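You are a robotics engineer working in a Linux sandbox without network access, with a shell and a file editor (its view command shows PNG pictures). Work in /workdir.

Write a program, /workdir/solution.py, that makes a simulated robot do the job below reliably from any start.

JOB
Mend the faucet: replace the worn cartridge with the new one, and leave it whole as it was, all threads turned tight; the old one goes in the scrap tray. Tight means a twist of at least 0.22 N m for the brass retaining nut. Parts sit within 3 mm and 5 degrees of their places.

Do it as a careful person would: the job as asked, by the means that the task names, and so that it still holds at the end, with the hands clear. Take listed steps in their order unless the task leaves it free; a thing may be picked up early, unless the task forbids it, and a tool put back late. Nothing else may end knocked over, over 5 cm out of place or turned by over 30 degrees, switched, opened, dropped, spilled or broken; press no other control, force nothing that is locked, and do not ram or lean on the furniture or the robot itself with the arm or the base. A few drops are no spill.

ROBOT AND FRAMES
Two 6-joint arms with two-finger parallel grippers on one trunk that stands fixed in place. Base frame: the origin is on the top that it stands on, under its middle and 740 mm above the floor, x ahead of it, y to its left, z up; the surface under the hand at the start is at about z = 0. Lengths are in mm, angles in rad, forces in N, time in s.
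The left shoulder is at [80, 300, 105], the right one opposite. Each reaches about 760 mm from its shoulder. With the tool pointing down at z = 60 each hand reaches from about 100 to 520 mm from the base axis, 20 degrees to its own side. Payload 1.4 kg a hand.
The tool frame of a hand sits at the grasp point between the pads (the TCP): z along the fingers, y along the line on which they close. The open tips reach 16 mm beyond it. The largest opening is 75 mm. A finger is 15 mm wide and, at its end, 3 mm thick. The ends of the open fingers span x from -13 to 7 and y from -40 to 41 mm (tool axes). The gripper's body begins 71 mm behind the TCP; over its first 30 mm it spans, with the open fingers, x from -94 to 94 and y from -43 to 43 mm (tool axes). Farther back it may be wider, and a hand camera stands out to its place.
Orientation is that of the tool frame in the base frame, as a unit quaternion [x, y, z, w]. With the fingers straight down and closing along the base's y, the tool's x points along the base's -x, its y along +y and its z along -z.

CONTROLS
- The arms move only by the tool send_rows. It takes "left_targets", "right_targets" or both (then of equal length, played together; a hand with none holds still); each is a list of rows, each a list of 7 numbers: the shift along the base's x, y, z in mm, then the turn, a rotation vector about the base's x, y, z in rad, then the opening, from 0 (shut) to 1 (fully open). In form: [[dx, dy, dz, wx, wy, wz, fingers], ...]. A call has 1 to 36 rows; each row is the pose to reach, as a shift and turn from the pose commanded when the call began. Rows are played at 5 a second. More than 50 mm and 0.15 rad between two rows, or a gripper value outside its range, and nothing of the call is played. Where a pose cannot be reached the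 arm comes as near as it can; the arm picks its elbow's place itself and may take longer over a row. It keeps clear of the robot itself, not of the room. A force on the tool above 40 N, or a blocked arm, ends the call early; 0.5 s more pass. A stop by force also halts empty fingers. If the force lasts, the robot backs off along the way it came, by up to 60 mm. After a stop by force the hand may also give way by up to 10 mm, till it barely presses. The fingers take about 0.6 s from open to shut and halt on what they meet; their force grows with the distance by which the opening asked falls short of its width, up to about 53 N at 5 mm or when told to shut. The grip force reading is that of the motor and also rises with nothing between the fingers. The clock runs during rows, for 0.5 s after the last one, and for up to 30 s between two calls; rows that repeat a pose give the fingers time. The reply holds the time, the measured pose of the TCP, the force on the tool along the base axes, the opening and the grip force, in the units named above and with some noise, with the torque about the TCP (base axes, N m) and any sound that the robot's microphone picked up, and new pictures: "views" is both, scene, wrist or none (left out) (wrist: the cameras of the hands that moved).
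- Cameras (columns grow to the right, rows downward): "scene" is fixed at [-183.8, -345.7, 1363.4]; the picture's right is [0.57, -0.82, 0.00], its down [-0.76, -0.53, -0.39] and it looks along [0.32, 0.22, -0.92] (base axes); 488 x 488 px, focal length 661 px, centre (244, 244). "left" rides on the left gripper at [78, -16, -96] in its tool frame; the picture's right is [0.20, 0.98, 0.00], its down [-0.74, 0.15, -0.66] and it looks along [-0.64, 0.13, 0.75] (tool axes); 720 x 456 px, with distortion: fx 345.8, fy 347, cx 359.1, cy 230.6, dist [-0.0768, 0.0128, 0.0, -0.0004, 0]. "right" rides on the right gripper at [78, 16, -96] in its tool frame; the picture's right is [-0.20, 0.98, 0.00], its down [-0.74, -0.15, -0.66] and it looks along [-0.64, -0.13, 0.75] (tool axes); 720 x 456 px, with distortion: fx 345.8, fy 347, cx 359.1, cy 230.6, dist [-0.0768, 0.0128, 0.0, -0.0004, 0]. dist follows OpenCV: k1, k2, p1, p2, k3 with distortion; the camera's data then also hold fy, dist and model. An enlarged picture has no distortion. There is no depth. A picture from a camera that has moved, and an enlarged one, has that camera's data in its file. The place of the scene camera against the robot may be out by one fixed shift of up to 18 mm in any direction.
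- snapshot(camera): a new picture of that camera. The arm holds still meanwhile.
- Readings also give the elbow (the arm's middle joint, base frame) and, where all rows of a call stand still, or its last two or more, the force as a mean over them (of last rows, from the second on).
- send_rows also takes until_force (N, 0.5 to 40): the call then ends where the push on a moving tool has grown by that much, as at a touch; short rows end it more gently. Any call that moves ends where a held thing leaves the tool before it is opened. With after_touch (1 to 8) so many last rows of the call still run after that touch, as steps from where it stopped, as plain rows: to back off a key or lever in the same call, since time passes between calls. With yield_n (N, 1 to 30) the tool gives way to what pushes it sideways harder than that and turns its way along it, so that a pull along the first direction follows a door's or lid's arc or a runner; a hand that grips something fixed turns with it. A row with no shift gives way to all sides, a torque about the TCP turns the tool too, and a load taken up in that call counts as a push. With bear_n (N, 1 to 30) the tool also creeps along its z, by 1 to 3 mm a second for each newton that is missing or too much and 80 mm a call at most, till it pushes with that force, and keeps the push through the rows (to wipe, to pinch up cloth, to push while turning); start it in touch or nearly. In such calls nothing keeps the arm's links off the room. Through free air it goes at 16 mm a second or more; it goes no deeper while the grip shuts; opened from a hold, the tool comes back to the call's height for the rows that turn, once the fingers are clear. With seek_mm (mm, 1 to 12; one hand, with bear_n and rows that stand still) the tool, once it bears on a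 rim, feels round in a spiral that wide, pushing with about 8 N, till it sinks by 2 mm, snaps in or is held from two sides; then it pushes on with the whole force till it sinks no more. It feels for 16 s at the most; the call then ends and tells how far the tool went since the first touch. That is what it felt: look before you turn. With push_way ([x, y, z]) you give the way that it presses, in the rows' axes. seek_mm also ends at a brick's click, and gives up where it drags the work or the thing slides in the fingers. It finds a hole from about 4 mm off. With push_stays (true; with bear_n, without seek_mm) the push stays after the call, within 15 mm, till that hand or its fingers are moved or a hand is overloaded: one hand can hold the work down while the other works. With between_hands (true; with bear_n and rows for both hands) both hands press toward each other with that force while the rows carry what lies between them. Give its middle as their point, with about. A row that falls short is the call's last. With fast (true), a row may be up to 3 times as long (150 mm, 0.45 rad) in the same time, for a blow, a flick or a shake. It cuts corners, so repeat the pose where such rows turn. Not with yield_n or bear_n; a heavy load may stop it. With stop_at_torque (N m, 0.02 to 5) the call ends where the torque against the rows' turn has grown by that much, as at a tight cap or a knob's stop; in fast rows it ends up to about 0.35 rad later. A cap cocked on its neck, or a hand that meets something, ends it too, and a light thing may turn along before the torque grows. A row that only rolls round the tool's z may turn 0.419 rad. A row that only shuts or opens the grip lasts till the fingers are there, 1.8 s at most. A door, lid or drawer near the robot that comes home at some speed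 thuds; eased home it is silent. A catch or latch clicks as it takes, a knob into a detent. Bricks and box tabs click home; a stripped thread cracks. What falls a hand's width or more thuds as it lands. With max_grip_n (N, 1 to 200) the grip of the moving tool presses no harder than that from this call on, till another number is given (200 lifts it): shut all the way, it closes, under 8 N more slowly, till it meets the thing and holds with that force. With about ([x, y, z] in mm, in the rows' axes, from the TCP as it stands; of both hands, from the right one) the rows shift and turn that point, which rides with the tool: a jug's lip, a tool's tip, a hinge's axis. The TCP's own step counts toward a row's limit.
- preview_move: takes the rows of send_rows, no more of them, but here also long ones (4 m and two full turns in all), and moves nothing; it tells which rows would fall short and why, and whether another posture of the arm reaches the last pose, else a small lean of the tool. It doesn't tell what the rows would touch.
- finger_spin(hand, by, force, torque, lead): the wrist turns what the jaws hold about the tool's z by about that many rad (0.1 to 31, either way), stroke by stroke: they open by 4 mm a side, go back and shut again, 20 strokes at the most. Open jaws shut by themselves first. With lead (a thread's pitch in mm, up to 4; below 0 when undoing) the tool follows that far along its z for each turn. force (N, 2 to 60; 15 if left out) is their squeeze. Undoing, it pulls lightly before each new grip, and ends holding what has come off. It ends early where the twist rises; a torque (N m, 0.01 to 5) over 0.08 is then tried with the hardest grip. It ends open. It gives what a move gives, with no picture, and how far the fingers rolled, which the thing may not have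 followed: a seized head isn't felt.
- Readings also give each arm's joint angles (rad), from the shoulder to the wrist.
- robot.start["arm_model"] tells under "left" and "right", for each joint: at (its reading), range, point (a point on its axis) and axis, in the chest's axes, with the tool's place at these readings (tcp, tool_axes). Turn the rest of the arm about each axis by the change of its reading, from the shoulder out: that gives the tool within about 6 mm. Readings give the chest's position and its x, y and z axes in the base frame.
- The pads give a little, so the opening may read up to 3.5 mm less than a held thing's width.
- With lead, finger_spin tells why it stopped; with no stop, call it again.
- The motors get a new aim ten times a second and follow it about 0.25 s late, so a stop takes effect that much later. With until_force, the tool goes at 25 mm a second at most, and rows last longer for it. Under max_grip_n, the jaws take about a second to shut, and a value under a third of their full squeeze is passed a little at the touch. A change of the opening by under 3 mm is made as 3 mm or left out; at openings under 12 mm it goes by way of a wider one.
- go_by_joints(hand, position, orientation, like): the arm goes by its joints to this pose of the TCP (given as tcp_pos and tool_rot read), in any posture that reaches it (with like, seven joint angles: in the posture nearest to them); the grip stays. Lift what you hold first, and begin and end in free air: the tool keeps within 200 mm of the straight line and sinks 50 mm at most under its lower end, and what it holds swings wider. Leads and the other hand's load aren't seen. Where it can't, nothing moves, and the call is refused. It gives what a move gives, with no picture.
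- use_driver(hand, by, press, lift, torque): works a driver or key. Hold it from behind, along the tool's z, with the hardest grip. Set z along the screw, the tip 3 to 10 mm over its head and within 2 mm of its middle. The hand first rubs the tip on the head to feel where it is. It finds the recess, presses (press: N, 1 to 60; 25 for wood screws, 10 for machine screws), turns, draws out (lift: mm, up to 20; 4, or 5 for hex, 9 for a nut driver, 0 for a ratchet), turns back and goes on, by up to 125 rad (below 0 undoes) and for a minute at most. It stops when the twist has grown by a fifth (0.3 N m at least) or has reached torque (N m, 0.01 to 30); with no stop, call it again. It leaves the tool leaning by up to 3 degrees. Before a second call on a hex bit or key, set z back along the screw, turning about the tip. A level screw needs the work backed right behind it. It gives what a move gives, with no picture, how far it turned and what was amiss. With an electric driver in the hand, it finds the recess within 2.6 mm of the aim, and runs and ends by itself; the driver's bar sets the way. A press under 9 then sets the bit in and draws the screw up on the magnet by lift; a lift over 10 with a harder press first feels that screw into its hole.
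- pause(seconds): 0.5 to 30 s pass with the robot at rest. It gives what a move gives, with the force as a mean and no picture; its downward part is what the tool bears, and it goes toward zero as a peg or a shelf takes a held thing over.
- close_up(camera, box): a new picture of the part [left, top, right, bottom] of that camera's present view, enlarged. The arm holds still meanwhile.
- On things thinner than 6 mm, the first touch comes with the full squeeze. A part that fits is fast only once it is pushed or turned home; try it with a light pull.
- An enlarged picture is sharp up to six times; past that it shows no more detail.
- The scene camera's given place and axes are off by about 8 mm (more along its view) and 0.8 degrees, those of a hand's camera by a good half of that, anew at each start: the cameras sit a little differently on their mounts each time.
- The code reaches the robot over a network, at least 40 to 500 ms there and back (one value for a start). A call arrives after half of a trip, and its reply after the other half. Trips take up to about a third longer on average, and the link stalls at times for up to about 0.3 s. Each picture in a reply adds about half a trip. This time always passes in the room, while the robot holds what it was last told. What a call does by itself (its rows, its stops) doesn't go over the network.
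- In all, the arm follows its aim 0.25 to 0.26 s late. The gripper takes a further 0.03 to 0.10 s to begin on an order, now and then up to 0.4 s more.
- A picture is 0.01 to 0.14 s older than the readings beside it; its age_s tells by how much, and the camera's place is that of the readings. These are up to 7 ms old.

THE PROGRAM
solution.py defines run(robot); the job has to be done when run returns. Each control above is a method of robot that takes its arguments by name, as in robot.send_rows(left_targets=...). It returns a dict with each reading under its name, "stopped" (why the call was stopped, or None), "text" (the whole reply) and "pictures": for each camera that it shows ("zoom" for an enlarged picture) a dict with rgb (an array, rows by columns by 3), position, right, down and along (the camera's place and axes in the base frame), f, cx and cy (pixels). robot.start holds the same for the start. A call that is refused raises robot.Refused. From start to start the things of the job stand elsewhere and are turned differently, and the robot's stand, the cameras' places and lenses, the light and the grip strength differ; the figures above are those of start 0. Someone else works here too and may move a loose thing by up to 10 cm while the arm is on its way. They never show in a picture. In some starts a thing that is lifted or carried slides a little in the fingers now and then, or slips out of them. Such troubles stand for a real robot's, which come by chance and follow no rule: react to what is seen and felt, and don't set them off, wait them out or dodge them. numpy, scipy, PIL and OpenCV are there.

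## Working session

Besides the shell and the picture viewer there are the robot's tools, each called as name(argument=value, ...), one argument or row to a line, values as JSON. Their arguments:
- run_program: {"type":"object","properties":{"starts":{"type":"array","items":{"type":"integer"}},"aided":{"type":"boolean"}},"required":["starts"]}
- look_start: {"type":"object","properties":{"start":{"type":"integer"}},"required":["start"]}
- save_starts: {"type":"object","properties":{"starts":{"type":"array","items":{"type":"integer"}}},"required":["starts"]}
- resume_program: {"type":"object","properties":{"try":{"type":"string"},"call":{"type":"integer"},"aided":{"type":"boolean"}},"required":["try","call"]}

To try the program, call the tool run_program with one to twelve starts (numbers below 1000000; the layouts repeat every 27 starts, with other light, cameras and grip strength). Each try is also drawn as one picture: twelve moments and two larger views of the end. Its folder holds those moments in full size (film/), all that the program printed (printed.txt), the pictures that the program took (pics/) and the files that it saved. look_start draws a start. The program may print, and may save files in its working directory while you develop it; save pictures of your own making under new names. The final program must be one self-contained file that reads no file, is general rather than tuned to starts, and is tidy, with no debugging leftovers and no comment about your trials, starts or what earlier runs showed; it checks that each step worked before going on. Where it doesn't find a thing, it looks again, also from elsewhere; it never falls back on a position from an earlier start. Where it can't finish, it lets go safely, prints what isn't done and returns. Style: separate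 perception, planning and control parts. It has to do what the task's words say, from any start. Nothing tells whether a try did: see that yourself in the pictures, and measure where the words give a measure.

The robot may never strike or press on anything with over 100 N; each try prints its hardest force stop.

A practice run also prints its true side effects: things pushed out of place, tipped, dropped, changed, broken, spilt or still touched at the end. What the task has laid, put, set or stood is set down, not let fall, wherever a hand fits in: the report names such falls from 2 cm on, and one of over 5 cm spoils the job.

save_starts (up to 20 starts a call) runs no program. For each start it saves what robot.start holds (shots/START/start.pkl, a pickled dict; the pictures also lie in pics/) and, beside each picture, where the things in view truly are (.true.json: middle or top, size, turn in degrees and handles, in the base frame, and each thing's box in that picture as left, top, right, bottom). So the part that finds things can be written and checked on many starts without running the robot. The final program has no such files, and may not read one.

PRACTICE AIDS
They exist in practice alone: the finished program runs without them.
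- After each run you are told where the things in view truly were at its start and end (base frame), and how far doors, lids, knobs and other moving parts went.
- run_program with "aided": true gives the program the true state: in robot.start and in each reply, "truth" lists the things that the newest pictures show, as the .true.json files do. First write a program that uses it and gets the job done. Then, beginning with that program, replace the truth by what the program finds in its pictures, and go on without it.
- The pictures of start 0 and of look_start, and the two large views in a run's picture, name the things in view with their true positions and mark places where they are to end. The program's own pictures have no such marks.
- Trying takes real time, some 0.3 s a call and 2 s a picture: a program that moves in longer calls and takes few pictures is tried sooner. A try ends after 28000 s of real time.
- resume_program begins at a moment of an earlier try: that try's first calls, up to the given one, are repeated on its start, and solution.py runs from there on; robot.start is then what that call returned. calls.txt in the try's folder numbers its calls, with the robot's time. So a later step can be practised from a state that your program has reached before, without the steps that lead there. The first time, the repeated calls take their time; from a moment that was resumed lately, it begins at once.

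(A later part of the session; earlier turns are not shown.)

```bash
cd /workdir; cat src/h_job.py
```

```text
# ----------------------------------------------------------------------------
# Handling parts
# ----------------------------------------------------------------------------

class Handler:
    """Takes, carries, fits and turns parts with one arm, checking each move by sight and feel."""

    HOVER = 50      # mm short of a grip from where the hand looks first

    def __init__(self, arm, world):
        self.arm, self.world = arm, world
        self.source = None      # where the held part was picked up

    def look_at(self, part):
        return self.world.see(part, self.arm.look(part.middle))

    def expect(self, part):
        """Look at a part that is in no hand. If it is not where it was thought to be, it counts as lost."""
        if not self.look_at(part):
            self.world.lose(part)
            raise Trouble(f"the {part.name} is not where it was")

    def meet_faucet(self):
        """Look at the faucet from several sides, to learn where the hand truly is."""
        seen = 0
        for roll in (0, 1.3, -1.3):
            top = place(raised(self.world.faucet.steady, 222))
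            facing = self.arm.chain.outward(top) + roll
            pose = self.arm.chain.within_reach(hand_pose(top - 15 * heading(facing), facing))
            if self.arm.chain.margin(pose) > 0 and clearance(pose, obstacles_for(self.world)) > 25:
                self.arm.travel(pose)
                seen += self.world.see_faucet(self.arm.look(), rough=True)
        if not seen:
            self.world.faucet.lost = True
            raise Trouble("the faucet is not to be seen from close by")

    def search(self, part):
        """Look for a lost part from the arm's stations, the nearest first: (pose, share of outline found)."""
        arm, world, fits = self.arm, self.world, [(None, 0.0)]
        arm.open_to(75)
        for station in sorted(arm.stations, key=lambda each: np.linalg.norm(each.middle - part.middle)):
            arm.travel(station.tool)
            for point in world.suspects(part, arm.look(), station):
                fits.append(world.identify(part, arm.look(point, 70), point))
                if fits[-1][1] >= world.CLEAR:
                    return fits[-1]
        return best_of(fits)

    def look_for_tray(self):
        """Find the tray anew. Returns how far it is from where it was."""
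        before = self.world.tray
        tray = None if before is None else find_tray([self.arm.overview(place(before))])
        tray = find_tray(self.arm.scan()) if tray is None else tray
        if tray is None:
            raise Trouble("the scrap tray is not to be seen")
        self.world.tray = tray
        return place(tray) - place(tray if before is None else before)

    def reach_for(self, part, tool, back=Z):
        """Bring the open fingers round a part, against the direction `back`.
        `tool()` gives their pose from the part as it is seen."""
        arm = self.arm
        arm.follow([shift(back * gap) @ tool() for gap in np.linspace(self.HOVER, 0, 7)[[0, 0, 1, 2, 3, 4, 5, 6]]])
        self.look_at(part)
        for tolerance in (1.3, 1.8, 2.5, 4):
            if np.linalg.norm(arm.miss(tool())) < tolerance:
                return
            arm.settle(tool())
        raise Trouble(f"the fingers do not get to the {part.name}")

    def grasp(self, part, grip, back=Z):
        self.reach_for(part, lambda: part.pose @ grip.tool, back)
        if not self.arm.shut(grip.width):
            raise Trouble(f"the fingers missed the {part.name}")

    def hold(self, part):
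        """Note that the part now goes with the hand."""
        part.put(self.arm, part.pose)
        self.arm.pivot = place(part.local @ inverse(part.rest))

    def pick(self, part, grip):
        """Pick a part up. Returns False, having done nothing, if a look shows that this needs a new plan."""
        before = part.middle
        self.arm.open_to(grip.width + PLAY)
        self.arm.travel(raised(part.pose @ grip.tool, self.HOVER))
        self.expect(part)
        cost = taking_strain(self.world, self.arm.chain, part, grip)
        if np.linalg.norm(part.middle - before) > 25 or np.isinf(cost):
            return False
        self.grasp(part, grip)
        self.lift_off(part)
        return True

    def lift_off(self, part):
        """Draw a gripped part straight up, harder while it sticks."""
        arm, start, before = self.arm, self.arm.pose, (part.carrier, part.local)
        lift = part.gates[0] - part.lift if part.carrier is self.world.faucet else 40
        self.source = part.pose
        self.hold(part)
        for pull in (0, 8, 16, 24, 32):
            with suppress(Stopped):
                arm.slide(raised(start, lift + 4), push=pull)
            if arm.pose[2, 3] - start[2, 3] > lift - 5:
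                return
        part.carrier, part.local = before
        raise Trouble(f"the {part.name} does not come off")

    def take_over(self, part, giver):
        """Take a part that has fallen over from the other hand, by its top."""
        arm, leaver, self.source = self.arm, self.arm, None
        pose, grip = plan_hand_over(self.world, part, giver.arm.chain, arm.chain)
        giver.arm.travel(pose @ inverse(part.local) @ shift(-90 * Z))
        giver.look_at(part)
        giver.arm.slide(pose @ inverse(part.local), step=15)
        arm.open_to(grip.width + PLAY)
        try:
            arm.travel(part.pose @ grip.tool @ shift(-90 * Z))
            arm.slide(part.pose @ grip.tool @ shift(-self.HOVER * Z), step=12)
            if not self.look_at(part):
                raise Trouble(f"the {part.name} is not to be seen in the other hand")
            self.grasp(part, grip, back=part.pose[:3, 2])
            self.hold(part)
            leaver = giver.arm
        finally:
            leaver.back_off()
            leaver.retire()

    def set_down(self, part, goal):
        """Lower the held part till it is felt to stand, and let go of it."""
        arm = self.arm
        arm.travel(raised(goal @ inverse(part.local), 35))
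        self.look_at(part)
        tool = goal @ inverse(part.local)
        for lift in range(5, -30, -6):
            arm.slide(raised(tool, lift), step=6 if lift > 0 else 3)
            if arm.pose[2, 3] - tool[2, 3] - lift > 3:
                break
        else:
            raise Trouble(f"the {part.name} finds nothing to stand on")
        part.put(self.world.table, shift(-arm.miss(tool)) @ goal)
        arm.release(arm.opening + PLAY)
        arm.slide(raised(arm.pose, self.HOVER), step=12)
        self.expect(part)

    def park(self, part):
        """Set the held part down on bare table, or else back where it came from."""
        obstacles = obstacles_for(self.world, part)
        goals = free_places(self.world, self.arm.chain, part, part.rest)
        costs = [strain(self.arm.chain, goal @ inverse(part.local), obstacles) + 0.001 * rank
                 for rank, goal in enumerate(goals)]
        if np.isfinite(min(costs, default=np.inf)):
            self.set_down(part, goals[np.argmin(costs)])
        elif self.source is not None and not self.world.is_on_faucet(part, self.source):
            self.set_down(part, self.source)
        else:
            raise Trouble(f"there is no room for the {part.name}")

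    def line_up(self, part, yaw, lift, tolerance, nudge):
        """Bring the held part over its seat. Returns the tool's pose with the part right in the seat."""
        arm, world = self.arm, self.world
        for tries_left in range(4, -1, -1):
            top = carry(world.faucet.pose, Z * 120)
            sight = arm.look((top + part.middle) / 2, 40 + np.linalg.norm(top - part.middle) / 2)
            if not (world.see_faucet(sight) and world.see(part, sight)):
                raise Trouble(f"the {part.name} is not to be seen over the faucet")
            seated = shift(nudge) @ world.faucet.pose @ turn(Z * yaw) @ inverse(part.local)
            wanted = arm.chain.within_reach(raised(seated, lift), arm.pivot)
            miss = np.linalg.norm(arm.miss(wanted)[:2])
            askew = np.linalg.norm(difference(arm.pose, wanted)[3:])
            if (miss < tolerance and askew < 0.03) or not tries_left:
                return seated
            if miss > 6 or askew > 0.08:
                arm.slide(wanted)
            arm.settle(wanted)

    def fit(self, part, yaw):
        """Lower the held part onto the faucet as far as it goes by itself. Returns its lift and yaw there."""
        arm, faucet = self.arm, self.world.faucet
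        arm.travel(raised(faucet.pose @ turn(Z * yaw) @ inverse(part.local), part.gates[0] + 8))
        arm.heard, stage, lifts = "", 0, [*part.gates, part.landing - 1.5]
        nudges = [size * heading(facing_of(arm.pose) + angle * DEG)
                  for size, angle in ((0, 0), (0, 0), (1.3, 0), (1.3, 180), (1.3, 90), (1.3, 270))]
        while nudges:
            last = stage == len(part.gates) - 1
            seated = self.line_up(part, yaw, lifts[stage], 0.7 if last else 1.5, nudges[0])
            arm.slide(raised(seated, lifts[stage + 1]), step=4)
            local = inverse(faucet.pose) @ part.pose
            if local[2, 3] > lifts[stage + 1] + 5:
                nudges.pop(0)
                arm.slide(raised(seated, lifts[stage]))
            elif last:
                return local[2, 3], yaw_of(local)
            else:
                stage += 1
        raise Trouble(f"the {part.name} does not go onto the faucet")

    def leave_on_faucet(self, part, lift=0.0, yaw=0.0):
        part.seat(self.world.faucet, lift, yaw)
        self.arm.release(part.width + PLAY)

    def press_home(self, part):
        arm = self.arm
        for push in (12, 20, 28, 36, 46):
            if "snap" in arm.heard:
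                break
            with suppress(Stopped):
                arm.follow([arm.pose] * 2, -push, stride=10)
        if "snap" not in arm.heard:
            raise Trouble(f"the {part.name} does not snap home")

    def gauge(self, part):
        """Measure how a part sits on the faucet."""
        sight = self.arm.look(part.middle, 45)
        if not self.world.see_faucet(sight):
            self.world.faucet.lost = True
            raise Trouble("the faucet is not where it was")
        return self.world.gauge(part, sight)

    def stand_by(self, part):
        """Put the open fingers round a part on the faucet. Returns the facings that they can turn between."""
        arm, faucet = self.arm, self.world.faucet
        ends = turning_range(arm.chain, part, obstacles_for(self.world, part))
        arm.open_to(part.width + 18)
        arm.travel(raised(turning_pose(part, np.mean(ends)), self.HOVER))
        part.seat(faucet, *self.gauge(part))
        self.reach_for(part, lambda: turning_pose(part, np.mean(ends)))
        return ends

    def swing(self, part, facing, step=0.35, **options):
        """Turn the hand about the part's axis till it faces this way."""
        outward = self.arm.chain.outward(part.middle)
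        start = outward + wrap(facing_of(self.arm.pose) - outward)
        facings = np.linspace(start, facing, int(abs(facing - start) / step) + 2)[1:]
        self.arm.follow([turning_pose(part, each) for each in facings], fast=step > 0.14, **options)

    def stroke(self, part, first, last, pitch=0.0, **options):
        """Grip a part on the faucet as near facing `first` as it allows, and turn it to facing `last`.
        Returns whether a rise of the twist ended that early. The fingers stay shut."""
        arm, faucet, sense = self.arm, self.world.faucet, np.sign(last - first)
        first += sense * np.min(sense * (yaw_of(part.pose) + part.facings - first) % (2 * np.pi))
        self.swing(part, first)
        if not arm.shut(part.width):
            raise Trouble(f"the fingers missed the {part.name}")
        before = facing_of(arm.pose)
        try:
            self.swing(part, last, **options)
            return False
        except Stopped:
            return True
        finally:
            angle = (last - first) / 2 + wrap(facing_of(arm.pose) - before - (last - first) / 2)
            part.seat(faucet, max(part.lift + pitch * angle / (2 * np.pi), 0), yaw_of(part.local) + angle)

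    def is_loose(self, part):
        """Whether the gripped part follows a light pull."""
        start = self.arm.pose
        self.arm.slide(raised(start, 10), step=4)
        rise = self.arm.pose[2, 3] - start[2, 3]
        if rise > 6:
            part.seat(self.world.faucet, part.lift + rise, yaw_of(part.local))
        return rise > 6

    def wind(self, step, twist):
        """Turn on in small steps till the part resists with this twist. Returns whether it did."""
        arm = self.arm
        for _ in range(12):
            if not arm.roll(step):
                break
            if -np.sign(step) * arm.twist >= twist:
                return True
        return False

    def let_go(self):
        """Put down whatever is held and open the fingers. Such a part is to be looked for afresh."""
        for part in self.world.parts:
            if part.carrier is self.arm:
                if self.arm.held_width:
                    self.park(part)
                self.world.lose(part)
        if not self.arm.fingers:
            self.arm.release(self.arm.opening + PLAY)


# ============================================================================
# The job
# ============================================================================

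class Job:
    """The steps of the repair. Each can be begun again from whatever state a mishap leaves."""

    PITCH = 1.5     # mm that the nut moves in a turn
    TIGHT = 0.6     # N m, well above what is asked for
    MOST_STROKES = 32
    MOST_MOVES = 8
    MOST_TRIES = 7

    def __init__(self, robot):
        self.arms = [Arm(robot, "right"), Arm(robot, "left")]
        self.world = World([arm.chain for arm in self.arms])
        self.hands = [Handler(arm, self.world) for arm in self.arms]

    def hands_near(self, point):
        return sorted(self.hands, key=lambda hand: np.linalg.norm(hand.arm.chain.base - point))

    def hand_at(self, point):
        """The handler of the arm nearest to the point, once the other arm is out of its way."""
        hand, other = self.hands_near(point)
        other.arm.retire()
        return hand

    def survey(self):
        sights = []
        for arm in sorted(self.arms, key=lambda each: each.retired):
            sights += arm.scan()
            arm.retire()
        self.world.spot_faucet(sights)
        for arm in self.arms[::-1]:
            self.hand_at(arm.chain.base).meet_faucet()
        self.world.map_table(sights)

    def find(self, part):
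        """Search for a part if it is lost. Returns whether its place is known."""
        fits = []
        for hand in self.hands_near(part.middle):
            if not part.carrier:
                fits.append(self.hand_at(hand.arm.chain.base).search(part))
                pose, share = best_of(fits)
                if share >= (World.CLEAR if len(fits) < len(self.hands) else World.SURE):
                    part.put(self.world.table, pose)
        return part.carrier is not None

    def require(self, part):
        if not self.find(part):
            raise Trouble(f"the {part.name} is not to be found")

    def advance(self, part, goals=()):
        """Make one move with a part. If that leaves it in a hand on the way to one of the goals,
        returns the hand and the goal's number."""
        move = plan_move(self.world, part, goals)
        hand, other = self.hands_near(move.chain.base)
        other.arm.retire()
        if not hand.pick(part, move.grip):
            return None
        for number, goal in enumerate(goals):
            if goal is move.goal:
                return hand, number
        if move.goal is None:
            other.take_over(part, hand)
            other.park(part)
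        else:
            hand.set_down(part, move.goal)
        return None

    def fetch(self, part, goals):
        """Get a part into a hand that can bring it to one of the goals: (hand, number of the goal)."""
        self.require(part)
        for _ in range(self.MOST_MOVES):
            if held := self.advance(part, goals):
                return held
        raise Trouble(f"the {part.name} cannot be brought to its place")

    def put_aside(self, part):
        """See to it that a part stands upright, off the faucet."""
        self.require(part)
        for _ in range(self.MOST_MOVES):
            if tilt_of(part.pose) < 0.5 and not self.world.is_on_faucet(part, part.pose):
                return
            self.advance(part)
        raise Trouble(f"the {part.name} cannot be put aside")

    def put_on(self, part, yaws):
        """Fetch a part and lower it onto the faucet: (the hand that still holds it, its lift, its yaw)."""
        hand, number = self.fetch(part, turns_of(self.world.faucet.pose, yaws))
        return hand, *hand.fit(part, yaws[number])

    def unscrew_nut(self):
        nut = self.world.nut
        if nut.carrier is not self.world.faucet:
            return self.put_aside(nut)
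        hand = self.hand_at(nut.middle)
        low, high = hand.stand_by(nut)
        for _ in range(self.MOST_STROKES):
            careful = dict(step=0.13, stop_at_torque=0.35) if nut.lift > nut.landing - 2 else {}
            caught = hand.stroke(nut, low, high, self.PITCH, **careful)
            if (caught or nut.lift > nut.landing - 1) and hand.is_loose(nut):
                hand.lift_off(nut)
                return hand.park(nut)
            hand.arm.release(nut.width + 18)
        raise Trouble("the nut does not come loose")

    def take_out_worn_cartridge(self):
        """Should it get lost on its way to the tray, the repair goes on and it is looked for again at the end."""
        if self.find(self.world.worn):
            self.scrap_worn_cartridge()

    def scrap_worn_cartridge(self):
        world, worn = self.world, self.world.worn
        self.require(worn)
        if world.tray is None:
            self.hand_at(self.arms[1].chain.base).look_for_tray()
        if world.is_in_tray(worn):
            return
        goals = turns_of(raised(world.tray, 4) @ worn.rest, ALL_ROUND)
        hand, number = self.fetch(worn, goals)
        goal = goals[number]
        for _ in range(3):
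            way = hand.look_for_tray()
            goal = shift(way) @ goal
            if np.linalg.norm(way) < 35:
                break
        hand.set_down(worn, goal)

    def check_tray(self):
        self.scrap_worn_cartridge()
        hand = self.hand_at(place(self.world.tray))
        hand.look_for_tray()
        hand.expect(self.world.worn)
        if not self.world.is_in_tray(self.world.worn):
            raise Trouble("the worn cartridge is not in the tray")

    def put_in_new_cartridge(self):
        hand, lift, _ = self.put_on(self.world.new, ALL_ROUND)
        hand.leave_on_faucet(self.world.new, lift)

    def seat_new_cartridge(self):
        """Turn the cartridge under a light push till its pins drop into their holes."""
        new = self.world.new
        hand = self.hand_at(new.middle)
        low, high = hand.stand_by(new)
        for _ in range(6):
            hand.stroke(new, low, high, step=0.1, push=-5, stop_at_torque=0.2)
            new.seat(self.world.faucet, hand.gauge(new)[0], yaw_of(new.local))
            if new.lift < 2:
                hand.wind(0.02, 0.2)
                hand.arm.relax()
                hand.arm.roll(-4 * DEG)
                return hand.leave_on_faucet(new)
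            hand.arm.release(new.width + 18)
        raise Trouble("the new cartridge does not drop into its seat")

    def put_on_nut(self):
        hand, lift, yaw = self.put_on(self.world.nut, ALL_ROUND)
        hand.leave_on_faucet(self.world.nut, lift, yaw)

    def tighten_nut(self):
        nut = self.world.nut
        hand = self.hand_at(nut.middle)
        low, high = hand.stand_by(nut)
        for _ in range(self.MOST_STROKES):
            caught = hand.stroke(nut, high, low, self.PITCH, step=0.13, push=-3, stop_at_torque=0.3)
            tight = caught and hand.wind(-0.03, self.TIGHT)
            hand.arm.release(nut.width + 18)
            if tight:
                nut.seat(self.world.faucet, *hand.gauge(nut))
                if nut.lift > 2:
                    raise Trouble("the nut is tight before it is home")
                return
        raise Trouble("the nut does not get tight")

    def snap_on(self, part):
        hand = self.put_on(part, [0.0])[0]
        hand.press_home(part)
        hand.leave_on_faucet(part)
        hand.arm.slide(raised(hand.arm.pose, 30), step=12)
        lift, yaw = hand.gauge(part)
        if lift > 2.5 or abs(yaw) > 4 * DEG:
            raise Trouble(f"the {part.name} does not sit right")

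    def attempt(self, step):
        for tries_left in reversed(range(self.MOST_TRIES)):
            try:
                for hand in self.hands:
                    hand.let_go()
                if self.world.faucet.lost:
                    self.survey()
                return step()
            except Trouble as trouble:
                print(f"Trouble: {trouble}.")
                if not tries_left:
                    raise

    def steps(self):
        world = self.world
        return [("stand the new cartridge up", lambda: self.put_aside(world.new)),
                ("take the lever off", lambda: self.put_aside(world.lever)),
                ("take the dome off", lambda: self.put_aside(world.dome)),
                ("unscrew the nut", self.unscrew_nut),
                ("take the worn cartridge out", self.take_out_worn_cartridge),
                ("put the new cartridge in", self.put_in_new_cartridge),
                ("seat the new cartridge", self.seat_new_cartridge),
                ("put the nut on", self.put_on_nut),
                ("tighten the nut", self.tighten_nut),
                ("put the dome on", lambda: self.snap_on(world.dome)),
                ("put the lever on", lambda: self.snap_on(world.lever)),
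                ("see the worn cartridge in the tray", self.check_tray)]


def run(robot):
    job = Job(robot)
    steps = job.steps()
    try:
        while steps:
            job.attempt(steps[0][1])
            print(f"Done: {steps.pop(0)[0]}.")
    except (Trouble, robot.Refused) as trouble:
        print(f"Stopped: {trouble}. Not done: {', '.join(name for name, _ in steps)}.")
    for hand in sorted(job.hands, key=lambda each: each.arm.retired):
        for action in (hand.let_go, hand.arm.retire):
            with suppress(Trouble, robot.Refused):
                action()
```

```bash
cd /workdir; cat src/a_geo.py src/e_chain.py src/f_plan.py
```

```text
"""Mend a faucet: swap its worn cartridge for the new one and put it together again.

The file has five parts: geometry, perception, planning, control and the job.
Poses are 4 x 4 matrices; lengths are in mm and angles in rad.
"""
import itertools
from contextlib import suppress

import cv2
import numpy as np
from scipy.spatial import ConvexHull
from scipy.spatial.transform import Rotation

# ============================================================================
# Geometry
# ============================================================================

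X, Y, Z = np.eye(3)
DEG = np.pi / 180
HOME = np.eye(4)
ALL_ROUND = np.arange(0, 360, 15) * DEG


def unit(v):
    v = np.asarray(v, float)
    return v / np.maximum(np.linalg.norm(v, axis=-1, keepdims=True), 1e-12)


def wrap(angle, period=2 * np.pi):
    return (angle + period / 2) % period - period / 2


def heading(angle):
    return np.array([np.cos(angle), np.sin(angle), 0.0])


def bearing(v):
    return np.arctan2(v[1], v[0])


def shift(v):
    pose = np.eye(4)
    pose[:3, 3] = v
    return pose


def frame(origin, axes):
    pose = shift(origin)
    pose[:3, :3] = Rotation.from_matrix(np.transpose(axes)).as_matrix()
    return pose


def turn(vector, about=(0, 0, 0)):
    """The turn by a rotation vector about a point."""
    pose = np.eye(4)
    pose[:3, :3] = cv2.Rodrigues(np.asarray(vector, float))[0]
    pose[:3, 3] = about - pose[:3, :3] @ np.asarray(about, float)
    return pose


def turn_between(a, b):
    """The rotation vector of the shortest turn from direction a to direction b."""
    axis = np.cross(unit(a), unit(b))
    return unit(axis) * np.arctan2(np.linalg.norm(axis), unit(a) @ unit(b))


def rotation_vector(pose):
    return Rotation.from_matrix(pose[:3, :3]).as_rotvec()


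def inverse(pose):
    return np.linalg.inv(pose)


def carry(pose, points):
    return np.asarray(points, float) @ pose[:3, :3].T + pose[:3, 3]


def place(pose):
    return pose[:3, 3]


def yaw_of(pose):
    return np.arctan2(pose[1, 0] - pose[0, 1], pose[0, 0] + pose[1, 1])


def tilt_of(pose):
    return np.arccos(np.clip(pose[2, 2], -1, 1))


def difference(a, b):
    """Shift and rotation vector, in base axes, that lead from pose b to pose a."""
    return np.r_[place(a) - place(b), rotation_vector(a @ inverse(b))]


def moved(pose, step):
    """The pose after a shift and a turn about its own origin, both in base axes."""
    return shift(step[:3]) @ turn(step[3:], place(pose)) @ pose


def blend(a, b, share):
    return moved(a, difference(b, a) * share)


def raised(pose, lift):
    return shift(Z * lift) @ pose


def turns_of(pose, angles):
    return [turn(Z * angle, place(pose)) @ pose for angle in angles]


class Trouble(Exception):
    """A step did not work out."""


# ============================================================================
# Planning: kinematics, calibration, grips, routes and parking places
# ============================================================================

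class Chain:
    """An arm with a turning base, three pitch joints and a wrist that tilts and rolls.

    `offsets` are what the joints' true angles differ from their readings. The methods
    take and give readings, and poses of where the tool truly is.
    """

    def __init__(self, model, chest):
        used = [i for i, axis in enumerate(model["axis"]) if any(axis)]
        self.zero, self.limits, points, axes = (np.array(model[k])[used] for k in ("at", "range", "point", "axis"))
        self.points, self.axes = carry(chest, points), unit(axes) @ chest[:3, :3].T
        self.tool = chest @ frame(model["tcp"], model["tool_axes"])
        self.offsets = np.zeros(6)
        self.limits[2, 0] = 0.5     # the elbow stays bent
        hanging = np.array([0, *self.zero[1:3], np.pi - self.zero[1:3].sum(), np.pi / 2, 0])
        self.zero, (self.points, self.axes, self.tool) = hanging, self.unfold(hanging)
        self.base = self.points[0] * (1, 1, 0)
        self.wrist = np.array([*self.points[5, :2], self.points[4, 2]])

    def unfold(self, angles):
        """Points and axes of the joints, and the tool's pose, at these true angles."""
        motion, points, axes = np.eye(4), [], []
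        for point, axis, angle in zip(self.points, self.axes, angles - self.zero):
            points.append(carry(motion, point))
            axes.append(motion[:3, :3] @ axis)
            motion = motion @ turn(axis * angle, point)
        return np.array(points), np.array(axes), motion @ self.tool

    def fold(self, pose):
        """The true angles that put the tool at this pose; NaN where it is too far."""
        motion = pose @ inverse(self.tool)
        out = carry(motion, self.wrist) - self.points[0]
        r = turn(-Z * bearing(out)) @ motion
        pitch, tilt, roll = np.arctan2(r[0, 2], r[2, 2]), -np.arcsin(r[1, 2]), np.arctan2(r[1, 0], r[1, 1])
        first, upper, fore, last = (complex(x, -z) for x, _, z in np.diff([*self.points[:4], self.wrist], axis=0))
        span = complex(np.hypot(*out[:2]), -out[2]) - first - last * np.exp(1j * pitch)
        cosine = (abs(span) ** 2 - abs(upper) ** 2 - abs(fore) ** 2) / (2 * abs(upper * fore))
        if abs(cosine) > 1:
            return np.full(6, np.nan)
        elbow = np.arccos(cosine) - np.angle(fore / upper)
        shoulder = np.angle(span / (upper + fore * np.exp(1j * elbow)))
        turns = [bearing(out), shoulder, elbow, wrap(pitch - shoulder - elbow), tilt, roll]
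        return self.zero + turns * np.sign(self.axes.sum(1))

    def pose_at(self, joints):
        return self.unfold(joints + self.offsets)[2]

    def joints_for(self, pose):
        return self.fold(pose) - self.offsets

    def jacobian(self, joints, point):
        points, axes, _ = self.unfold(joints + self.offsets)
        return np.vstack([np.cross(axes, point - points).T, axes.T])

    def margin(self, pose):
        """How far the joints stay from their limits at this pose."""
        joints = self.joints_for(pose)
        return np.nan_to_num(min(*(joints - self.limits[:, 0]), *(self.limits[:, 1] - joints)), nan=-1)

    def outward(self, point):
        return bearing(point - self.base)

    def within_reach(self, pose, pivot=(0, 0, 0)):
        """The pose, leaning outward about a point of the tool by as little as wrist and elbow need."""
        axis = heading(self.outward(carry(pose @ inverse(self.tool), self.wrist)) - np.pi / 2)
        for lean in np.arange(0, 1.2, 0.005):
            leaning = turn(axis * lean, carry(pose, pivot)) @ pose
            elbow, wrist = self.joints_for(leaning)[2:4]
            if elbow >= self.limits[2, 0] + 0.03 and wrist <= self.limits[3, 1] - 0.03:
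                return leaning
        raise Trouble("a pose is out of reach")


def hand_pose(position, facing, lean=0.0):
    """The hand with its camera looking toward `facing` and its tips leaning that way by `lean`."""
    return shift(position) @ turn(Z * facing) @ turn(Y * (np.pi - lean))


def facing_of(tool):
    return bearing(tool[:3, 1]) - np.pi / 2


PAD = np.array([0.0, 0.0, 10.0])     # where the pads take hold, in the tool frame
HAND_BALLS = np.array([(x, side * y, z, radius) for side in (1, -1) for x, y, z, radius in [
    (82, 16, -104, 26), (0, 0, -110, 45), (0, 0, -180, 45), (0, 42, -54, 12), (-58, 42, -56, 12),
    (-45, 18, -88, 18), (-77, 18, -88, 18)]])
FINGER_POINTS = [(x, y, z) for xs, y, z in [((-7, 7), 3, 15), ((-17, 7), 5, 2), ((-28, -10, 7), 8, -12),
                                            ((-42, -17, 7), 15, -28), ((-56, -25, 7), 22, -45)] for x in xs]
TRAVEL_HEIGHT = 215
WORK_DEPTH = 450    # farther ahead than this, the hand comes near what stands behind the work
PLAY = 28           # mm by which the fingers open wider than a part


class Grip:
    """A way to hold a part: the tool's pose in the part's frame, and the width between the pads."""

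    def __init__(self, height, facing, lean, width):
        self.tool, self.width = hand_pose(Z * height, facing, lean) @ shift(-PAD), width


def upright_grips(part, leans=(0, 4, 8, 12, 16, 20, 25, 30, 35, 40)):
    return [Grip(part.tips + 5 * np.cos(lean) + 7.5 * np.sin(lean), facing, lean, part.width)
            for lean in np.multiply(leans, DEG) for facing in part.facings]


def tipping_grips(part):
    """Grips on a lying cartridge's neck that also suit it standing."""
    return [Grip(127.5, facing, -54 * DEG, part.width) for facing in ALL_ROUND]


def waist_grips(part):
    """Grips from the side or from beneath, for a part that has fallen over."""
    height, width = part.waist
    return [Grip(height, facing, lean, width) for lean in np.arange(60, 301, 15) * DEG for facing in ALL_ROUND]


def obstacles_for(world, part=None):
    robot = [([POLE], HOME)] + [([PEDESTAL], shift(chain.base)) for chain in world.chains]
    return robot + [([NOZZLE], world.faucet.pose)] + world.bodies(without=[part])


def clearance(tool, obstacles):
    """The gap between the hand, without its fingertips, and the table or an obstacle."""
    centres = carry(tool, HAND_BALLS[:, :3])
    gaps = [centres[:, 2]]
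    for solids, pose in obstacles:
        local = carry(inverse(pose), centres)
        gaps += [solid.distance(local) for solid in solids]
    return (np.min(gaps, 0) - HAND_BALLS[:, 3]).min()


def finger_clearance(tool, opening, obstacles):
    """The gap between the open fingers and an obstacle."""
    points = carry(tool, [(x, side * (opening / 2 + y), z) for side in (1, -1) for x, y, z in FINGER_POINTS])
    return min(solid.distance(carry(inverse(pose), points)).min() for solids, pose in obstacles for solid in solids)


def strain(chain, tool, obstacles):
    """How awkward it is to go straight up from this pose; infinite where it cannot be done."""
    tools, lean = [tool, raised(tool, 30)], np.arccos(np.clip(-tool[2, 2], -1, 1))
    if lean > 1 or abs(tool[2, 1]) > 0.2 or (margin := min(map(chain.margin, tools))) < 0.06:
        return np.inf
    if (gap := min(clearance(each, obstacles) for each in tools)) < 5:
        return np.inf
    ahead = np.max(carry(tool, HAND_BALLS[:, :3])[:, 0] + HAND_BALLS[:, 3]) - WORK_DEPTH
    return (0.5 * lean + 0.1 * abs(chain.joints_for(tool)[5]) + 2 * max(0.12 - margin, 0)
            + 0.01 * max(25 - gap, 0) + 0.01 * max(ahead, 0))


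def taking_strain(world, chain, part, grip):
    """The strain of taking a part where it is, where the open fingers need room too."""
    tool, obstacles = part.pose @ grip.tool, obstacles_for(world, part)
    cost = strain(chain, tool, obstacles)
    if part.carrier is world.table and np.isfinite(cost):
        cost += 0.06 * max(5 - finger_clearance(tool, grip.width + PLAY, obstacles), 0)
    return cost


def free_places(world, chain, part, rest):
    """Poses of the part on bare table near the arm; the roomy ones, and those handy for its next use, first."""
    x, y = GRID[..., 0], np.abs(GRID[..., 1])
    free = ~world.table.taken & (x < WORK_DEPTH)
    for other in world.parts:
        if other.carrier is world.table and other is not part:
            for solid in other.solids:
                free &= np.linalg.norm((GRID - carry(other.pose, solid.middle))[..., :2], axis=2) > 36
    room = CELL * cv2.distanceTransform(np.pad(free, 1).astype(np.uint8), cv2.DIST_L2, 5)[1:-1, 1:-1]
    _, patches = cv2.connectedComponents((room > 12).astype(np.uint8))
    ahead = (np.abs(GRID - chain.base - 220 * X) < (100, 130, 1)).all(-1)
    out = np.linalg.norm(GRID - chain.base, axis=2)
    usable = np.isin(patches, patches[ahead & (room > 12)]) & (room > 30) & (out > 170) & (out < 390)
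    use = place(world.tray if part is world.worn else world.faucet.pose)
    user = min((each.base for each in world.chains), key=lambda base: np.linalg.norm(base - use))
    score = np.minimum(room, 60) - 0.15 * np.abs(np.linalg.norm(GRID - user, axis=2) - 250)
    score -= 0.1 * np.maximum(y - 420, 0) + 0.2 * np.maximum(np.abs(x - 260) - 70, 0)
    score[~usable] = -np.inf
    poses = []
    while len(poses) < 100 and np.isfinite(score.max()):
        spot = GRID[np.unravel_index(score.argmax(), score.shape)]
        score[np.linalg.norm(GRID - spot, axis=2) < 40] = -np.inf
        for pose in turns_of(shift(spot), ALL_ROUND):
            cells = (carry(pose @ rest, [solid.middle for solid in part.solids]) - GRID[0, 0])[:, :2] / CELL
            if sample(room, cells[None]).min() > 26:
                poses.append(pose @ rest)
    return poses


class Move:
    """An arm takes a part by a grip, to bring it to a goal or, without one, to the other hand."""

    def __init__(self, cost, chain, grip, goal=None):
        self.cost, self.chain, self.grip, self.goal = cost, chain, grip, goal


def easiest_move(world, part, grips, goals_of=None):
    """The easiest move of either arm by one of the grips to one of `goals_of(chain)`, or None."""
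    obstacles, best, goals = obstacles_for(world, part), Move(np.inf, None, None), {}
    takes = [Move(taking_strain(world, chain, part, grip), chain, grip) for chain in world.chains for grip in grips]
    for take in sorted(takes, key=lambda move: move.cost):
        if take.cost >= best.cost:
            break
        if not goals_of:
            return take
        if take.chain not in goals:
            goals[take.chain] = goals_of(take.chain)
        for rank, goal in enumerate(goals[take.chain]):
            cost = take.cost + strain(take.chain, goal @ take.grip.tool, obstacles) + 0.001 * rank
            if cost < best.cost:
                best = Move(cost, take.chain, take.grip, goal)
    return best if best.chain else None


def plan_move(world, part, goals):
    """The next move with a part: to one of the goals if that can be done, else to a better place or stance."""
    obstacles, upright = obstacles_for(world, part), upright_grips(part)

    def suits(chain, grip, pose):
        return np.isfinite(strain(chain, pose @ grip.tool, obstacles))

    def standing(chain):
        places = free_places(world, chain, part, part.rest)
        onward = [(each, grip) for each in world.chains for grip in upright
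                  if any(suits(each, grip, goal) for goal in goals)]
        return [pose for pose in places if not onward or any(suits(*way, pose) for way in onward)]

    def lying(chain):
        places = free_places(world, chain, part, shift(17 * Z) @ turn(Y * np.pi / 2) @ shift(-110 * Z))
        return [pose for pose in places if any(suits(chain, grip, pose) and chain.margin(pose @ grip.tool) > 0.25
                                               for grip in tipping_grips(part))]

    options = [(upright, lambda chain: goals), (upright, standing)]
    if isinstance(part, Cartridge):
        options += [(tipping_grips(part), standing), (waist_grips(part), lying)]
    for grips, goals_of in [*options, (waist_grips(part), None)]:
        if move := easiest_move(world, part, grips, goals_of):
            return move
    raise Trouble(f"the {part.name} is out of reach")


def plan_hand_over(world, part, giver, taker):
    """Where one arm holds a part up, and the grip by which the other takes it from the top."""
    held = inverse(part.local)

    def gap(grip):
        centres = [carry(tool, HAND_BALLS[:, :3]) for tool in (held, grip.tool)]
        bodies = np.linalg.norm(centres[0][:, None] - centres[1], axis=2) - HAND_BALLS[:, 3] - HAND_BALLS[:, 3:]
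        return min(finger_clearance(grip.tool, grip.width + PLAY, [(fingers(part.waist[1]), held)]),
                   finger_clearance(grip.tool, grip.width, [(fingers(part.waist[1] + PLAY), held)]),
                   bodies.min() / 4)

    def ease(chain, tool):
        return min(chain.margin(tool), chain.margin(tool @ shift(-90 * Z)), clearance(tool, obstacles) / 100)

    grips = sorted(upright_grips(part, leans=[0]), key=gap, reverse=True)
    grips = [grip for grip in grips if gap(grip) > min(gap(grips[0]) - 1, 8)]
    obstacles, side, best = obstacles_for(world, part), np.sign(taker.base[1]), (0.15, None, None)
    for y, swing, slope, roll in itertools.product((-60, 0, 60), (60, 90, 120), (30, 60, 90, 120), ALL_ROUND):
        pose = shift((260, y, 280)) @ turn(Z * side * swing * DEG) @ turn(Y * slope * DEG) @ turn(Z * roll)
        pose = pose @ shift(-part.solids[0].middle)
        for grip in grips if ease(giver, pose @ held) > best[0] else ():
            if (both := min(ease(giver, pose @ held), ease(taker, pose @ grip.tool))) > best[0]:
                best = both, pose, grip
    if not best[2]:
        raise Trouble(f"the {part.name} cannot be handed over")
    return best[1:]


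def turning_pose(part, facing):
    """The hand straight above a part on the faucet, to turn it."""
    return hand_pose(carry(part.pose, Z * (part.tips + 5.5)), facing) @ shift(-PAD)


def turning_range(chain, part, obstacles):
    """The widest range of facings through which the hand can turn a part on the faucet."""
    facings = chain.outward(part.middle) + np.arange(-105, 106, 5) * DEG
    tight = [clearance(turning_pose(part, facing), obstacles) < 12 for facing in facings]
    blocked = [-1, *np.flatnonzero(tight), len(facings)]
    widest = np.argmax(np.diff(blocked))
    if blocked[widest + 1] - blocked[widest] < 15:
        raise Trouble(f"there is no room to turn the {part.name}")
    return facings[blocked[widest] + 1], facings[blocked[widest + 1] - 1]


def way_up(pose):
    """Poses from this one straight up into the free air above everything."""
    rise = max(TRAVEL_HEIGHT - pose[2, 3], 0)
    return [raised(pose, lift) for lift in np.linspace(0, rise, int(np.ceil(rise / 35)) + 1)]


def overview_pose(chain, azimuth, out, sense):
    """The hand high up with its camera looking down on the table beside it."""
    return hand_pose(chain.base + out * heading(azimuth) + 225 * Z, azimuth + sense * np.pi / 2, -25 * DEG)
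```

```bash
cd /workdir; cat src/g_arm.py src/d_world.py
```

```text
# ============================================================================
# Control
# ============================================================================

class Stopped(Trouble):
    """The robot ended a move early."""


class Dropped(Trouble):
    """A held part left the fingers."""


class Arm:
    """One arm with its gripper and its camera.

    Its joints are soft and have friction, so each is aimed a little past where it is wanted.
    """

    FRICTION = np.array([4.8, 6, 9.5, 10, 7.5, 7.3]) * 1e-3     # rad by which a moving joint trails its aim,
    FRICTION_PER_MM = np.array([0, 0.021, 0, 0, 0, 0]) * 1e-3   # and more for each mm that the arm reaches out
    STIFFNESS = np.array([80, 80, 90, 10, 10, 8]) * 1e3     # N mm per rad

    def __init__(self, robot, side):
        self.robot, self.side, self.sense = robot, side, 1 if side == "left" else -1
        start = robot.start
        self.chain = Chain(start["arm_model"][side], frame(start["chest position"], start["chest axes"]))
        self.read(start)
        self.camera = HandCamera(self.chain, start["pictures"][side], self.pose)
        self.aim, self.aim_known, self.sag = self.joints, False, np.zeros(6)
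        self.fingers, self.held_width, self.pivot = 1.0, 0.0, PAD
        self.heard, self.retired, self.stations = "", False, []

    def read(self, reply):
        axes = Rotation.from_quat(reply[f"{self.side}_tool_rot"]).as_matrix().T
        self.joints = self.chain.fold(frame(reply[f"{self.side}_tcp_pos"], axes))
        self.opening, self.twist = reply[f"{self.side}_opening"], reply[f"{self.side}_torque"][2]
        self.reply = reply

    @property
    def pose(self):
        return self.chain.pose_at(self.joints)

    def friction(self, pose):
        return self.FRICTION + self.FRICTION_PER_MM * np.linalg.norm((place(pose) - self.chain.base)[:2])

    def miss(self, pose):
        """The way from where the pivot is to where it would be at this pose."""
        return carry(pose, self.pivot) - carry(self.pose, self.pivot)

    def rows_to(self, first, last, stride, swing):
        """Aims from one to the other that lie no farther apart than a row may."""
        for count in range(1, 200):
            aims = np.linspace(first, last, count + 1)
            poses = [self.chain.unfold(aim)[2] for aim in aims]
            steps = np.array([difference(b, a) for a, b in zip(poses, poses[1:])]).reshape(-1, 2, 3)
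            if np.all(np.linalg.norm(steps, axis=2) <= (stride, swing)):
                return list(aims[1:])
        raise Trouble("a move is out of reach")

    def play(self, aims, stride=46, **options):
        """Send joint aims as rows."""
        swing = 0.42 if options.get("fast") else 0.14
        aims = np.clip(aims, self.chain.limits[:, 0] + 0.004, self.chain.limits[:, 1] - 0.004)
        aims = [aim for a, b in zip([self.aim, *aims], aims) for aim in self.rows_to(a, b, stride, swing)]
        for first in range(0, len(aims), 36):
            batch, origin = aims[first:first + 36], self.chain.unfold(self.aim)[2]
            rows = [[*difference(self.chain.unfold(aim)[2], origin).tolist(), self.fingers] for aim in batch]
            self.read(self.robot.send_rows(**{f"{self.side}_targets": rows}, views="none", **options))
            self.heard += "".join(line for line in self.reply["text"].splitlines() if line.startswith("heard"))
            self.aim, self.retired = batch[-1], False
            stopped = self.reply["stopped"] or "out of reach" in self.reply["text"] and "a pose is out of reach"
            if stopped:
                self.aim, self.aim_known = self.joints, False
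            if self.held_width and (self.opening < 4 or "left the tool" in str(stopped)):
                self.held_width = 0.0
                raise Dropped("a part slipped from the fingers")
            if stopped:
                raise Stopped(stopped)

    def follow(self, poses, push=0.0, **options):
        """Lead the tool through the poses, while it pushes upward with `push` newtons."""
        aims, last, lead = [], self.joints, None
        for pose in poses:
            joints = self.chain.joints_for(self.chain.within_reach(pose, self.pivot))
            give = push * self.chain.jacobian(joints, carry(pose, self.pivot))[2] / self.STIFFNESS
            lead = np.clip(give / 1.5e-3, -1, 1) if lead is None else lead
            lead, last = np.clip(lead + (joints - last) / 1.5e-3, -1, 1), joints
            aims.append(joints - self.sag + give + lead * self.friction(pose))
        self.play(aims + aims[-1:], **options)

    def slide(self, pose, step=6.0, push=0.0):
        """Move in a straight line, by `step` mm a row."""
        start = self.pose
        way, angle = np.linalg.norm(difference(pose, start).reshape(2, 3), axis=1)
        count = int(max(way / step, angle / 0.1)) + 1
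        self.follow([blend(start, pose, (k + 1) / count) for k in range(count)], push)

    def settle(self, pose):
        """Come to rest right at a pose close by: a dying tremble takes the friction out."""
        joints = self.chain.joints_for(self.chain.within_reach(pose, self.pivot))
        way = np.where(joints > self.joints, 1, -1) * self.friction(pose)
        self.play([joints - self.sag + size * way for size in np.repeat([1.6, -1.4, 1.2, -1, 0.8, -0.5, 0], 2)[:-1]])
        slope, miss = self.chain.jacobian(joints, carry(pose, self.pivot))[:3], self.miss(pose)
        self.sag = np.clip(self.sag - 0.7 * np.linalg.pinv(slope) @ np.clip(miss, -3, 3), -0.008, 0.008)

    def travel(self, pose):
        """Go to a pose by way of the free air above everything."""
        if not self.aim_known:
            self.follow(way_up(self.pose))
            self.renew_aim()
        self.follow(way_up(self.pose)[1:] + way_up(pose)[::-1], stride=32 if self.held_width else 46)

    def renew_aim(self):
        """After a stop the robot's aim is only roughly known: give it one outright."""
        aim = np.clip(self.aim, self.chain.limits[:, 0] + 0.05, self.chain.limits[:, 1] - 0.05)
        pose = self.chain.unfold(aim)[2]
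        self.read(self.robot.go_by_joints(hand=self.side, position=place(pose).tolist(),
                                          orientation=Rotation.from_matrix(pose[:3, :3]).as_quat().tolist(),
                                          like=self.reply[f"{self.side}_joint angles"]))
        self.aim, self.aim_known = aim, True

    def retire(self):
        """Wait out of the other arm's way."""
        if not self.retired:
            self.travel(hand_pose(self.chain.base + 240 * heading(0.5 * self.sense) + TRAVEL_HEIGHT * Z,
                                  0.5 * self.sense))
            self.retired = True

    def roll(self, angle):
        """Turn the wrist's aim by a small angle, counterclockwise seen from above. Returns whether it could."""
        aim = self.aim + np.eye(6)[5] * angle * self.chain.axes[5, 2]
        if abs(aim[5]) > self.chain.limits[5, 1]:
            return False
        self.play([aim])
        return True

    def relax(self):
        self.play([self.joints - self.sag])

    def open_to(self, opening):
        """Set the opening that the next move goes to."""
        self.fingers, self.held_width, self.pivot = min(opening / 75, 1.0), 0.0, PAD

    def release(self, opening):
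        self.relax()
        self.open_to(opening)
        self.play([self.aim])

    def back_off(self):
        """Open the fingers and draw them back along their length."""
        self.release(self.opening + PLAY)
        self.slide(self.pose @ shift(-90 * Z), step=12)

    def shut(self, width):
        """Shut the fingers. Returns whether they hold something of this width."""
        self.fingers = 0.0
        self.play([self.aim])
        self.held_width = self.opening if abs(self.opening - width) < 2.5 else 0.0
        return self.held_width > 0

    def look(self, point=None, radius=55):
        """Take a wide picture, and a close one round the point."""
        picture = self.robot.snapshot(camera=self.side)["pictures"][self.side]
        sight = Sight(self.camera, picture, self.opening, loaded=self.held_width > 0)
        self.joints, view = sight.joints, sight.views[0]
        if point is not None and sight.shows(point):
            half = radius * view.pixels_per_mm(point)
            box = np.clip([view.project(point) - half, view.project(point) + half], 0, view.size)
            reply = self.robot.close_up(camera=self.side, box=box.ravel().tolist())
            sight.pictures.append(View(reply["pictures"]["zoom"]))
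        return sight

    def scan(self):
        """Sights of all the table round the arm. The first ones are kept, and calibrate the camera."""
        if not self.stations:
            self.slide(hand_pose(self.chain.base + (270, 0, 170), 0), step=40)
        sights = []
        for azimuth in self.sense * np.arange(60, -61, -20) * DEG:
            self.travel(overview_pose(self.chain, azimuth, 240, self.sense))
            sights.append(self.look())
        if not self.stations:
            self.camera.calibrate(sights)
            self.stations = sights
        return sights

    def overview(self, point):
        """A sight of the table that shows the point clear of the fingers."""
        out = np.clip(np.linalg.norm((point - self.chain.base)[:2]) + 70, 220, 400)
        self.travel(overview_pose(self.chain, self.chain.outward(point) + self.sense * 40 / out, out, self.sense))
        return self.look()


# ----------------------------------------------------------------------------
# Keeping track of where things are
# ----------------------------------------------------------------------------

class Part:
    """A part of the faucet, with what carries it: the faucet, the table, an arm, or None while it is lost.

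    width    what the opening reads when the part is held
    tips     the height in its own frame that the fingertips stay above
    facings  the ways that a hand may face to hold it
    waist    the height and the width at which it is held when it has fallen over
    gates    the lifts above its seat at which it is lined up before it goes lower
    landing  the lift at which it comes to rest before it is pressed or turned home
    rest     how it stands on the table
    falls    the turns about its y axis by which it may have fallen over
    wobble   how far it may be turned about its own axes from where it is thought to be
    """

    facings = ALL_ROUND

    def __init__(self, name, carrier):
        self.name, self.carrier, self.local = name, carrier, HOME

    @property
    def pose(self):
        return self.carrier.pose @ self.local if self.carrier else self.local

    @property
    def middle(self):
        return carry(self.pose, middle_of(self.solids))

    @property
    def lift(self):
        return self.local[2, 3]

    def put(self, carrier, pose):
        self.carrier, self.local = carrier, inverse(carrier.pose) @ pose if carrier else pose

    def seat(self, faucet, lift=0.0, yaw=0.0):
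        self.carrier, self.local = faucet, raised(turn(Z * yaw), lift)

    def guesses(self, pose, spread):
        """The pose, and its turns about each axis that it may be well off about."""
        turns = [0.75 * sign * far * axis for far, axis in zip(spread[3:], HOME[:3, :3]) for sign in (1, -1)
                 if far > 0.09]
        return [pose] + [pose @ turn(vector, middle_of(self.solids)) for vector in turns]

    def stances(self, point):
        """For each way to stand or lie, the poses all round with the part's bulk at this point."""
        ways = [turn(rotation_vector(self.rest)), *(turn(Y * fall * DEG) for fall in self.falls)]
        return [[pose @ shift(-self.solids[0].middle) for pose in turns_of(shift(point) @ way, ALL_ROUND)]
                for way in ways]


class Lever(Part):
    solids, width, tips, waist, gates, landing = LEVER, 34.6, 147, (150, 34.6), (19,), 2
    facings = np.add.outer((-90, 90), np.arange(-30, 31, 10)).ravel() * DEG
    rest, falls, wobble = turn(X * 11 * DEG, -18 * Y) @ shift(-144 * Z), (90, 180, 270), (0.05, 0.05, 0.15)


class Dome(Part):
    solids, width, tips, waist, gates, landing = DOME, 48.4, 118.5, (122, 48.4), (48, 22), 1.5
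    rest, falls, wobble = shift(-115 * Z), (90, 180), (0.02, 0.02, 0.002)


class Nut(Part):
    solids, width, tips, waist, gates, landing = NUT, 31.4, 124.5, (116, 36.8), (52, 29), 6
    facings = np.arange(30, 360, 60) * DEG
    rest, falls, wobble = shift(-111 * Z), (90, 180), (0.02, 0.02, 0.45)


class Cartridge(Part):
    solids, width, tips, waist, gates, landing = CARTRIDGE, 22.7, 124.5, (101, 32.6), (52, 35), 4
    rest, falls, wobble = shift(-77 * Z), (90,), (0.2, 0.2, 0.002)


class Table:
    """The table top, with the grid cells that are not free. It carries whatever lies loose."""

    pose, taken = HOME, None


class Faucet:
    """The faucet's pose: `pose` as the last sight showed it, and `steady` from a Kalman filter
    that also learns the joint offsets of the arms from all sights of it."""

    TOP = shift(Z * 130)
    NOISE = np.diag(np.square([1.5] * 3 + [0.008] * 3))

    def __init__(self, chains):
        self.chains, self.lost = chains, True
        self.pose = self.steady = self.covariance = None

    def restart(self, sight, seen):
        self.steady, self.lost = shift(place(seen) * (1, 1, 0)) @ turn(Z * yaw_of(seen)), False
        self.covariance = np.diag(np.square([0.03] * 6 * len(self.chains) + [40, 40, 0.1]))
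        self.update(sight, seen)

    def update(self, sight, seen):
        chain, before = sight.camera.chain, sight.tool
        first = 6 * self.chains.index(chain)
        slope = np.zeros((6, len(self.covariance)))
        slope[:, first:first + 6] = -chain.jacobian(sight.joints, place(seen @ self.TOP))
        slope[[0, 1, 5], [-3, -2, -1]] = 1
        self.covariance[-3:, -3:] += np.diag(np.square([0.3, 0.3, 0.002]))
        gain = self.covariance @ slope.T @ inverse(slope @ self.covariance @ slope.T + self.NOISE)
        step = gain @ difference(seen @ self.TOP, self.steady @ self.TOP)
        self.covariance -= gain @ slope @ self.covariance
        for each, change in zip(self.chains, step[:-3].reshape(-1, 6)):
            each.offsets += change
        self.steady = moved(self.steady, [*step[-3:-1], 0, 0, 0, step[-1]])
        self.pose = sight.tool @ inverse(before) @ seen


class World:
    """All that is known of the things on the table."""

    SURE = 0.45     # share of a thing's outline that has to be found
    CLEAR = 0.65    # share that leaves no doubt

    def __init__(self, chains):
        self.chains, self.faucet, self.table, self.tray = chains, Faucet(chains), Table(), None
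        self.lever, self.dome = Lever("lever", self.faucet), Dome("dome", self.faucet)
        self.nut, self.worn = Nut("nut", self.faucet), Cartridge("worn cartridge", self.faucet)
        self.new = Cartridge("new cartridge", None)
        self.parts = [self.lever, self.dome, self.nut, self.worn, self.new]

    def bodies(self, without=()):
        """The faucet and the parts as (solids, pose)."""
        parts = [(part.solids, part.pose) for part in self.parts if part.carrier and part not in without]
        return parts + ([] if self.faucet in without else [(FAUCET, self.faucet.pose)])

    def assembly(self):
        """The parts that are known to sit in their very places, and their solids with the faucet's."""
        home = [part for part in (self.lever, self.dome, self.worn, self.new)
                if part.carrier is self.faucet and np.allclose(part.local, HOME)]
        return home, sum((part.solids for part in home), FAUCET)

    def is_on_faucet(self, part, pose):
        x, y, z = carry(inverse(self.faucet.pose) @ pose, part.solids[0].middle)
        return np.hypot(x, y) < 50 and z > 90

    def is_in_tray(self, part):
        return np.all(np.abs(carry(inverse(self.tray), carry(part.pose, part.solids[0].middle))) < (50, 70, 45))

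    def lose(self, part):
        """Note that a part is not where it was thought to be."""
        if part.carrier is self.faucet:
            self.faucet.lost = True
        else:
            part.put(None, part.pose)

    def spot_faucet(self, sights):
        pose, share, sight = find_faucet(sights, self.assembly()[1])
        if share < self.SURE:
            raise Trouble("the faucet is not to be seen")
        self.faucet.restart(sight, pose)

    def map_table(self, sights):
        """Note the clutter and the tray, and about where the new cartridge is if that is not known."""
        self.table.taken, self.tray = clutter(sights), find_tray(sights)
        for spot in spots_in(np.any([blue_cells(sight) for sight in sights], 0))[:1]:
            if not self.new.carrier:
                self.new.put(None, shift(spot) @ self.new.rest)

    def see_faucet(self, sight, rough=False):
        """Correct the faucet's pose and the arm's joint offsets. Returns whether it was seen."""
        (home, solids), expected = self.assembly(), self.faucet.steady
        others = self.bodies(without=[self.faucet, *home])
        fit = HOME, 0.0
        if not rough:
            fit = sight.locate(solids, [expected], 8, 4, [3, 3, 2, 0.015, 0.015, 0.02], others)
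        if fit[1] < self.SURE:
            tilts = itertools.product((-4, 0, 4), (-4, 0, 4), (-8, -4, 0, 4, 8))
            guesses = [turn(np.multiply(tilt, DEG), place(expected @ Faucet.TOP)) @ expected for tilt in tilts]
            fit = sight.locate(solids, guesses, 36, 24, ROUGH, others, tries=6)
        if fit[1] >= self.SURE:
            self.faucet.update(sight, fit[0])
        return fit[1] >= self.SURE

    def see(self, part, sight):
        """Correct a part's pose. Returns whether it was seen about where it was thought to be."""
        if part.carrier is self.faucet:
            return self.see_faucet(sight)
        searches = [(30, 20, [20, 20, 12, 0.25, 0.25, part.wobble[2]])]
        if part.carrier is self.table:
            searches.insert(0, (30, 8, [20, 20, 5, *part.wobble]))
        elif part.carrier.camera is sight.camera:
            searches.insert(0, (10, 8, [2.5, 2.5, 2.5, 0.1, 0.1, min(part.wobble[2], 0.08)]))
        for reach, depth, spread in searches:
            pose, share = sight.locate(part.solids, part.guesses(part.pose, spread), reach, depth, spread,
                                       self.bodies(without=[part]))
            if share >= self.SURE:
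                part.put(part.carrier, pose)
                return True
        return False

    def gauge(self, part, sight):
        """How high a part on the faucet sits above its seat, and how it is turned there."""
        spread = [0.1, 0.1, 4, 0.005, 0.005, part.wobble[2]]
        level = self.faucet.pose @ turn(Z * yaw_of(part.local))
        guesses = [guess for lift in (0, 3, 6) for guess in part.guesses(raised(level, lift), spread)]
        pose, share = sight.locate(part.solids, guesses, 0, 0, spread, self.bodies(without=[part]))
        if share < 0.7 * self.SURE:
            raise Trouble(f"the {part.name} is not to be seen on the faucet")
        local = inverse(self.faucet.pose) @ pose
        return local[2, 3], yaw_of(local)

    def suspects(self, part, sight, earlier):
        """Points in a sight where a lost part may be, those nearest to where it was first."""
        view, points = sight.views[0], []
        for spot in spots_in(blue_cells(sight) if part is self.new else changed_cells(sight, earlier)):
            on_slab = view.at_height(view.project(spot), 30)
            ground = 30 * (SLAB.distance(carry(inverse(self.faucet.pose), on_slab - Z)) < 0)
            points.append(view.at_height(view.project(spot), ground + 18))
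        points = [point for point in points if not hidden_by(self.bodies(), point[None], view.eye)[0]]
        points.sort(key=lambda point: np.linalg.norm(point - part.middle))
        on_top = carry(self.faucet.pose, part.solids[0].middle + 15 * Z)
        return points[:4] + [on_top] * bool(np.linalg.norm(on_top - part.middle) < 130 and sight.shows(on_top))

    def identify(self, part, sight, point):
        """The likeliest way for a lost part to stand or lie near a point: (pose, share of outline found)."""
        spread = [15, 15, 10, 0.15, 0.15, part.wobble[2]]
        fits = [(None, 0.0)]
        for guesses in part.stances(point):
            pose, share = sight.locate(part.solids, guesses, 20, 20, spread, self.bodies())
            if sight.is_blue(carry(pose, part.solids[0].middle)) == (part is self.new):
                fits.append((pose, share))
        return best_of(fits)
```

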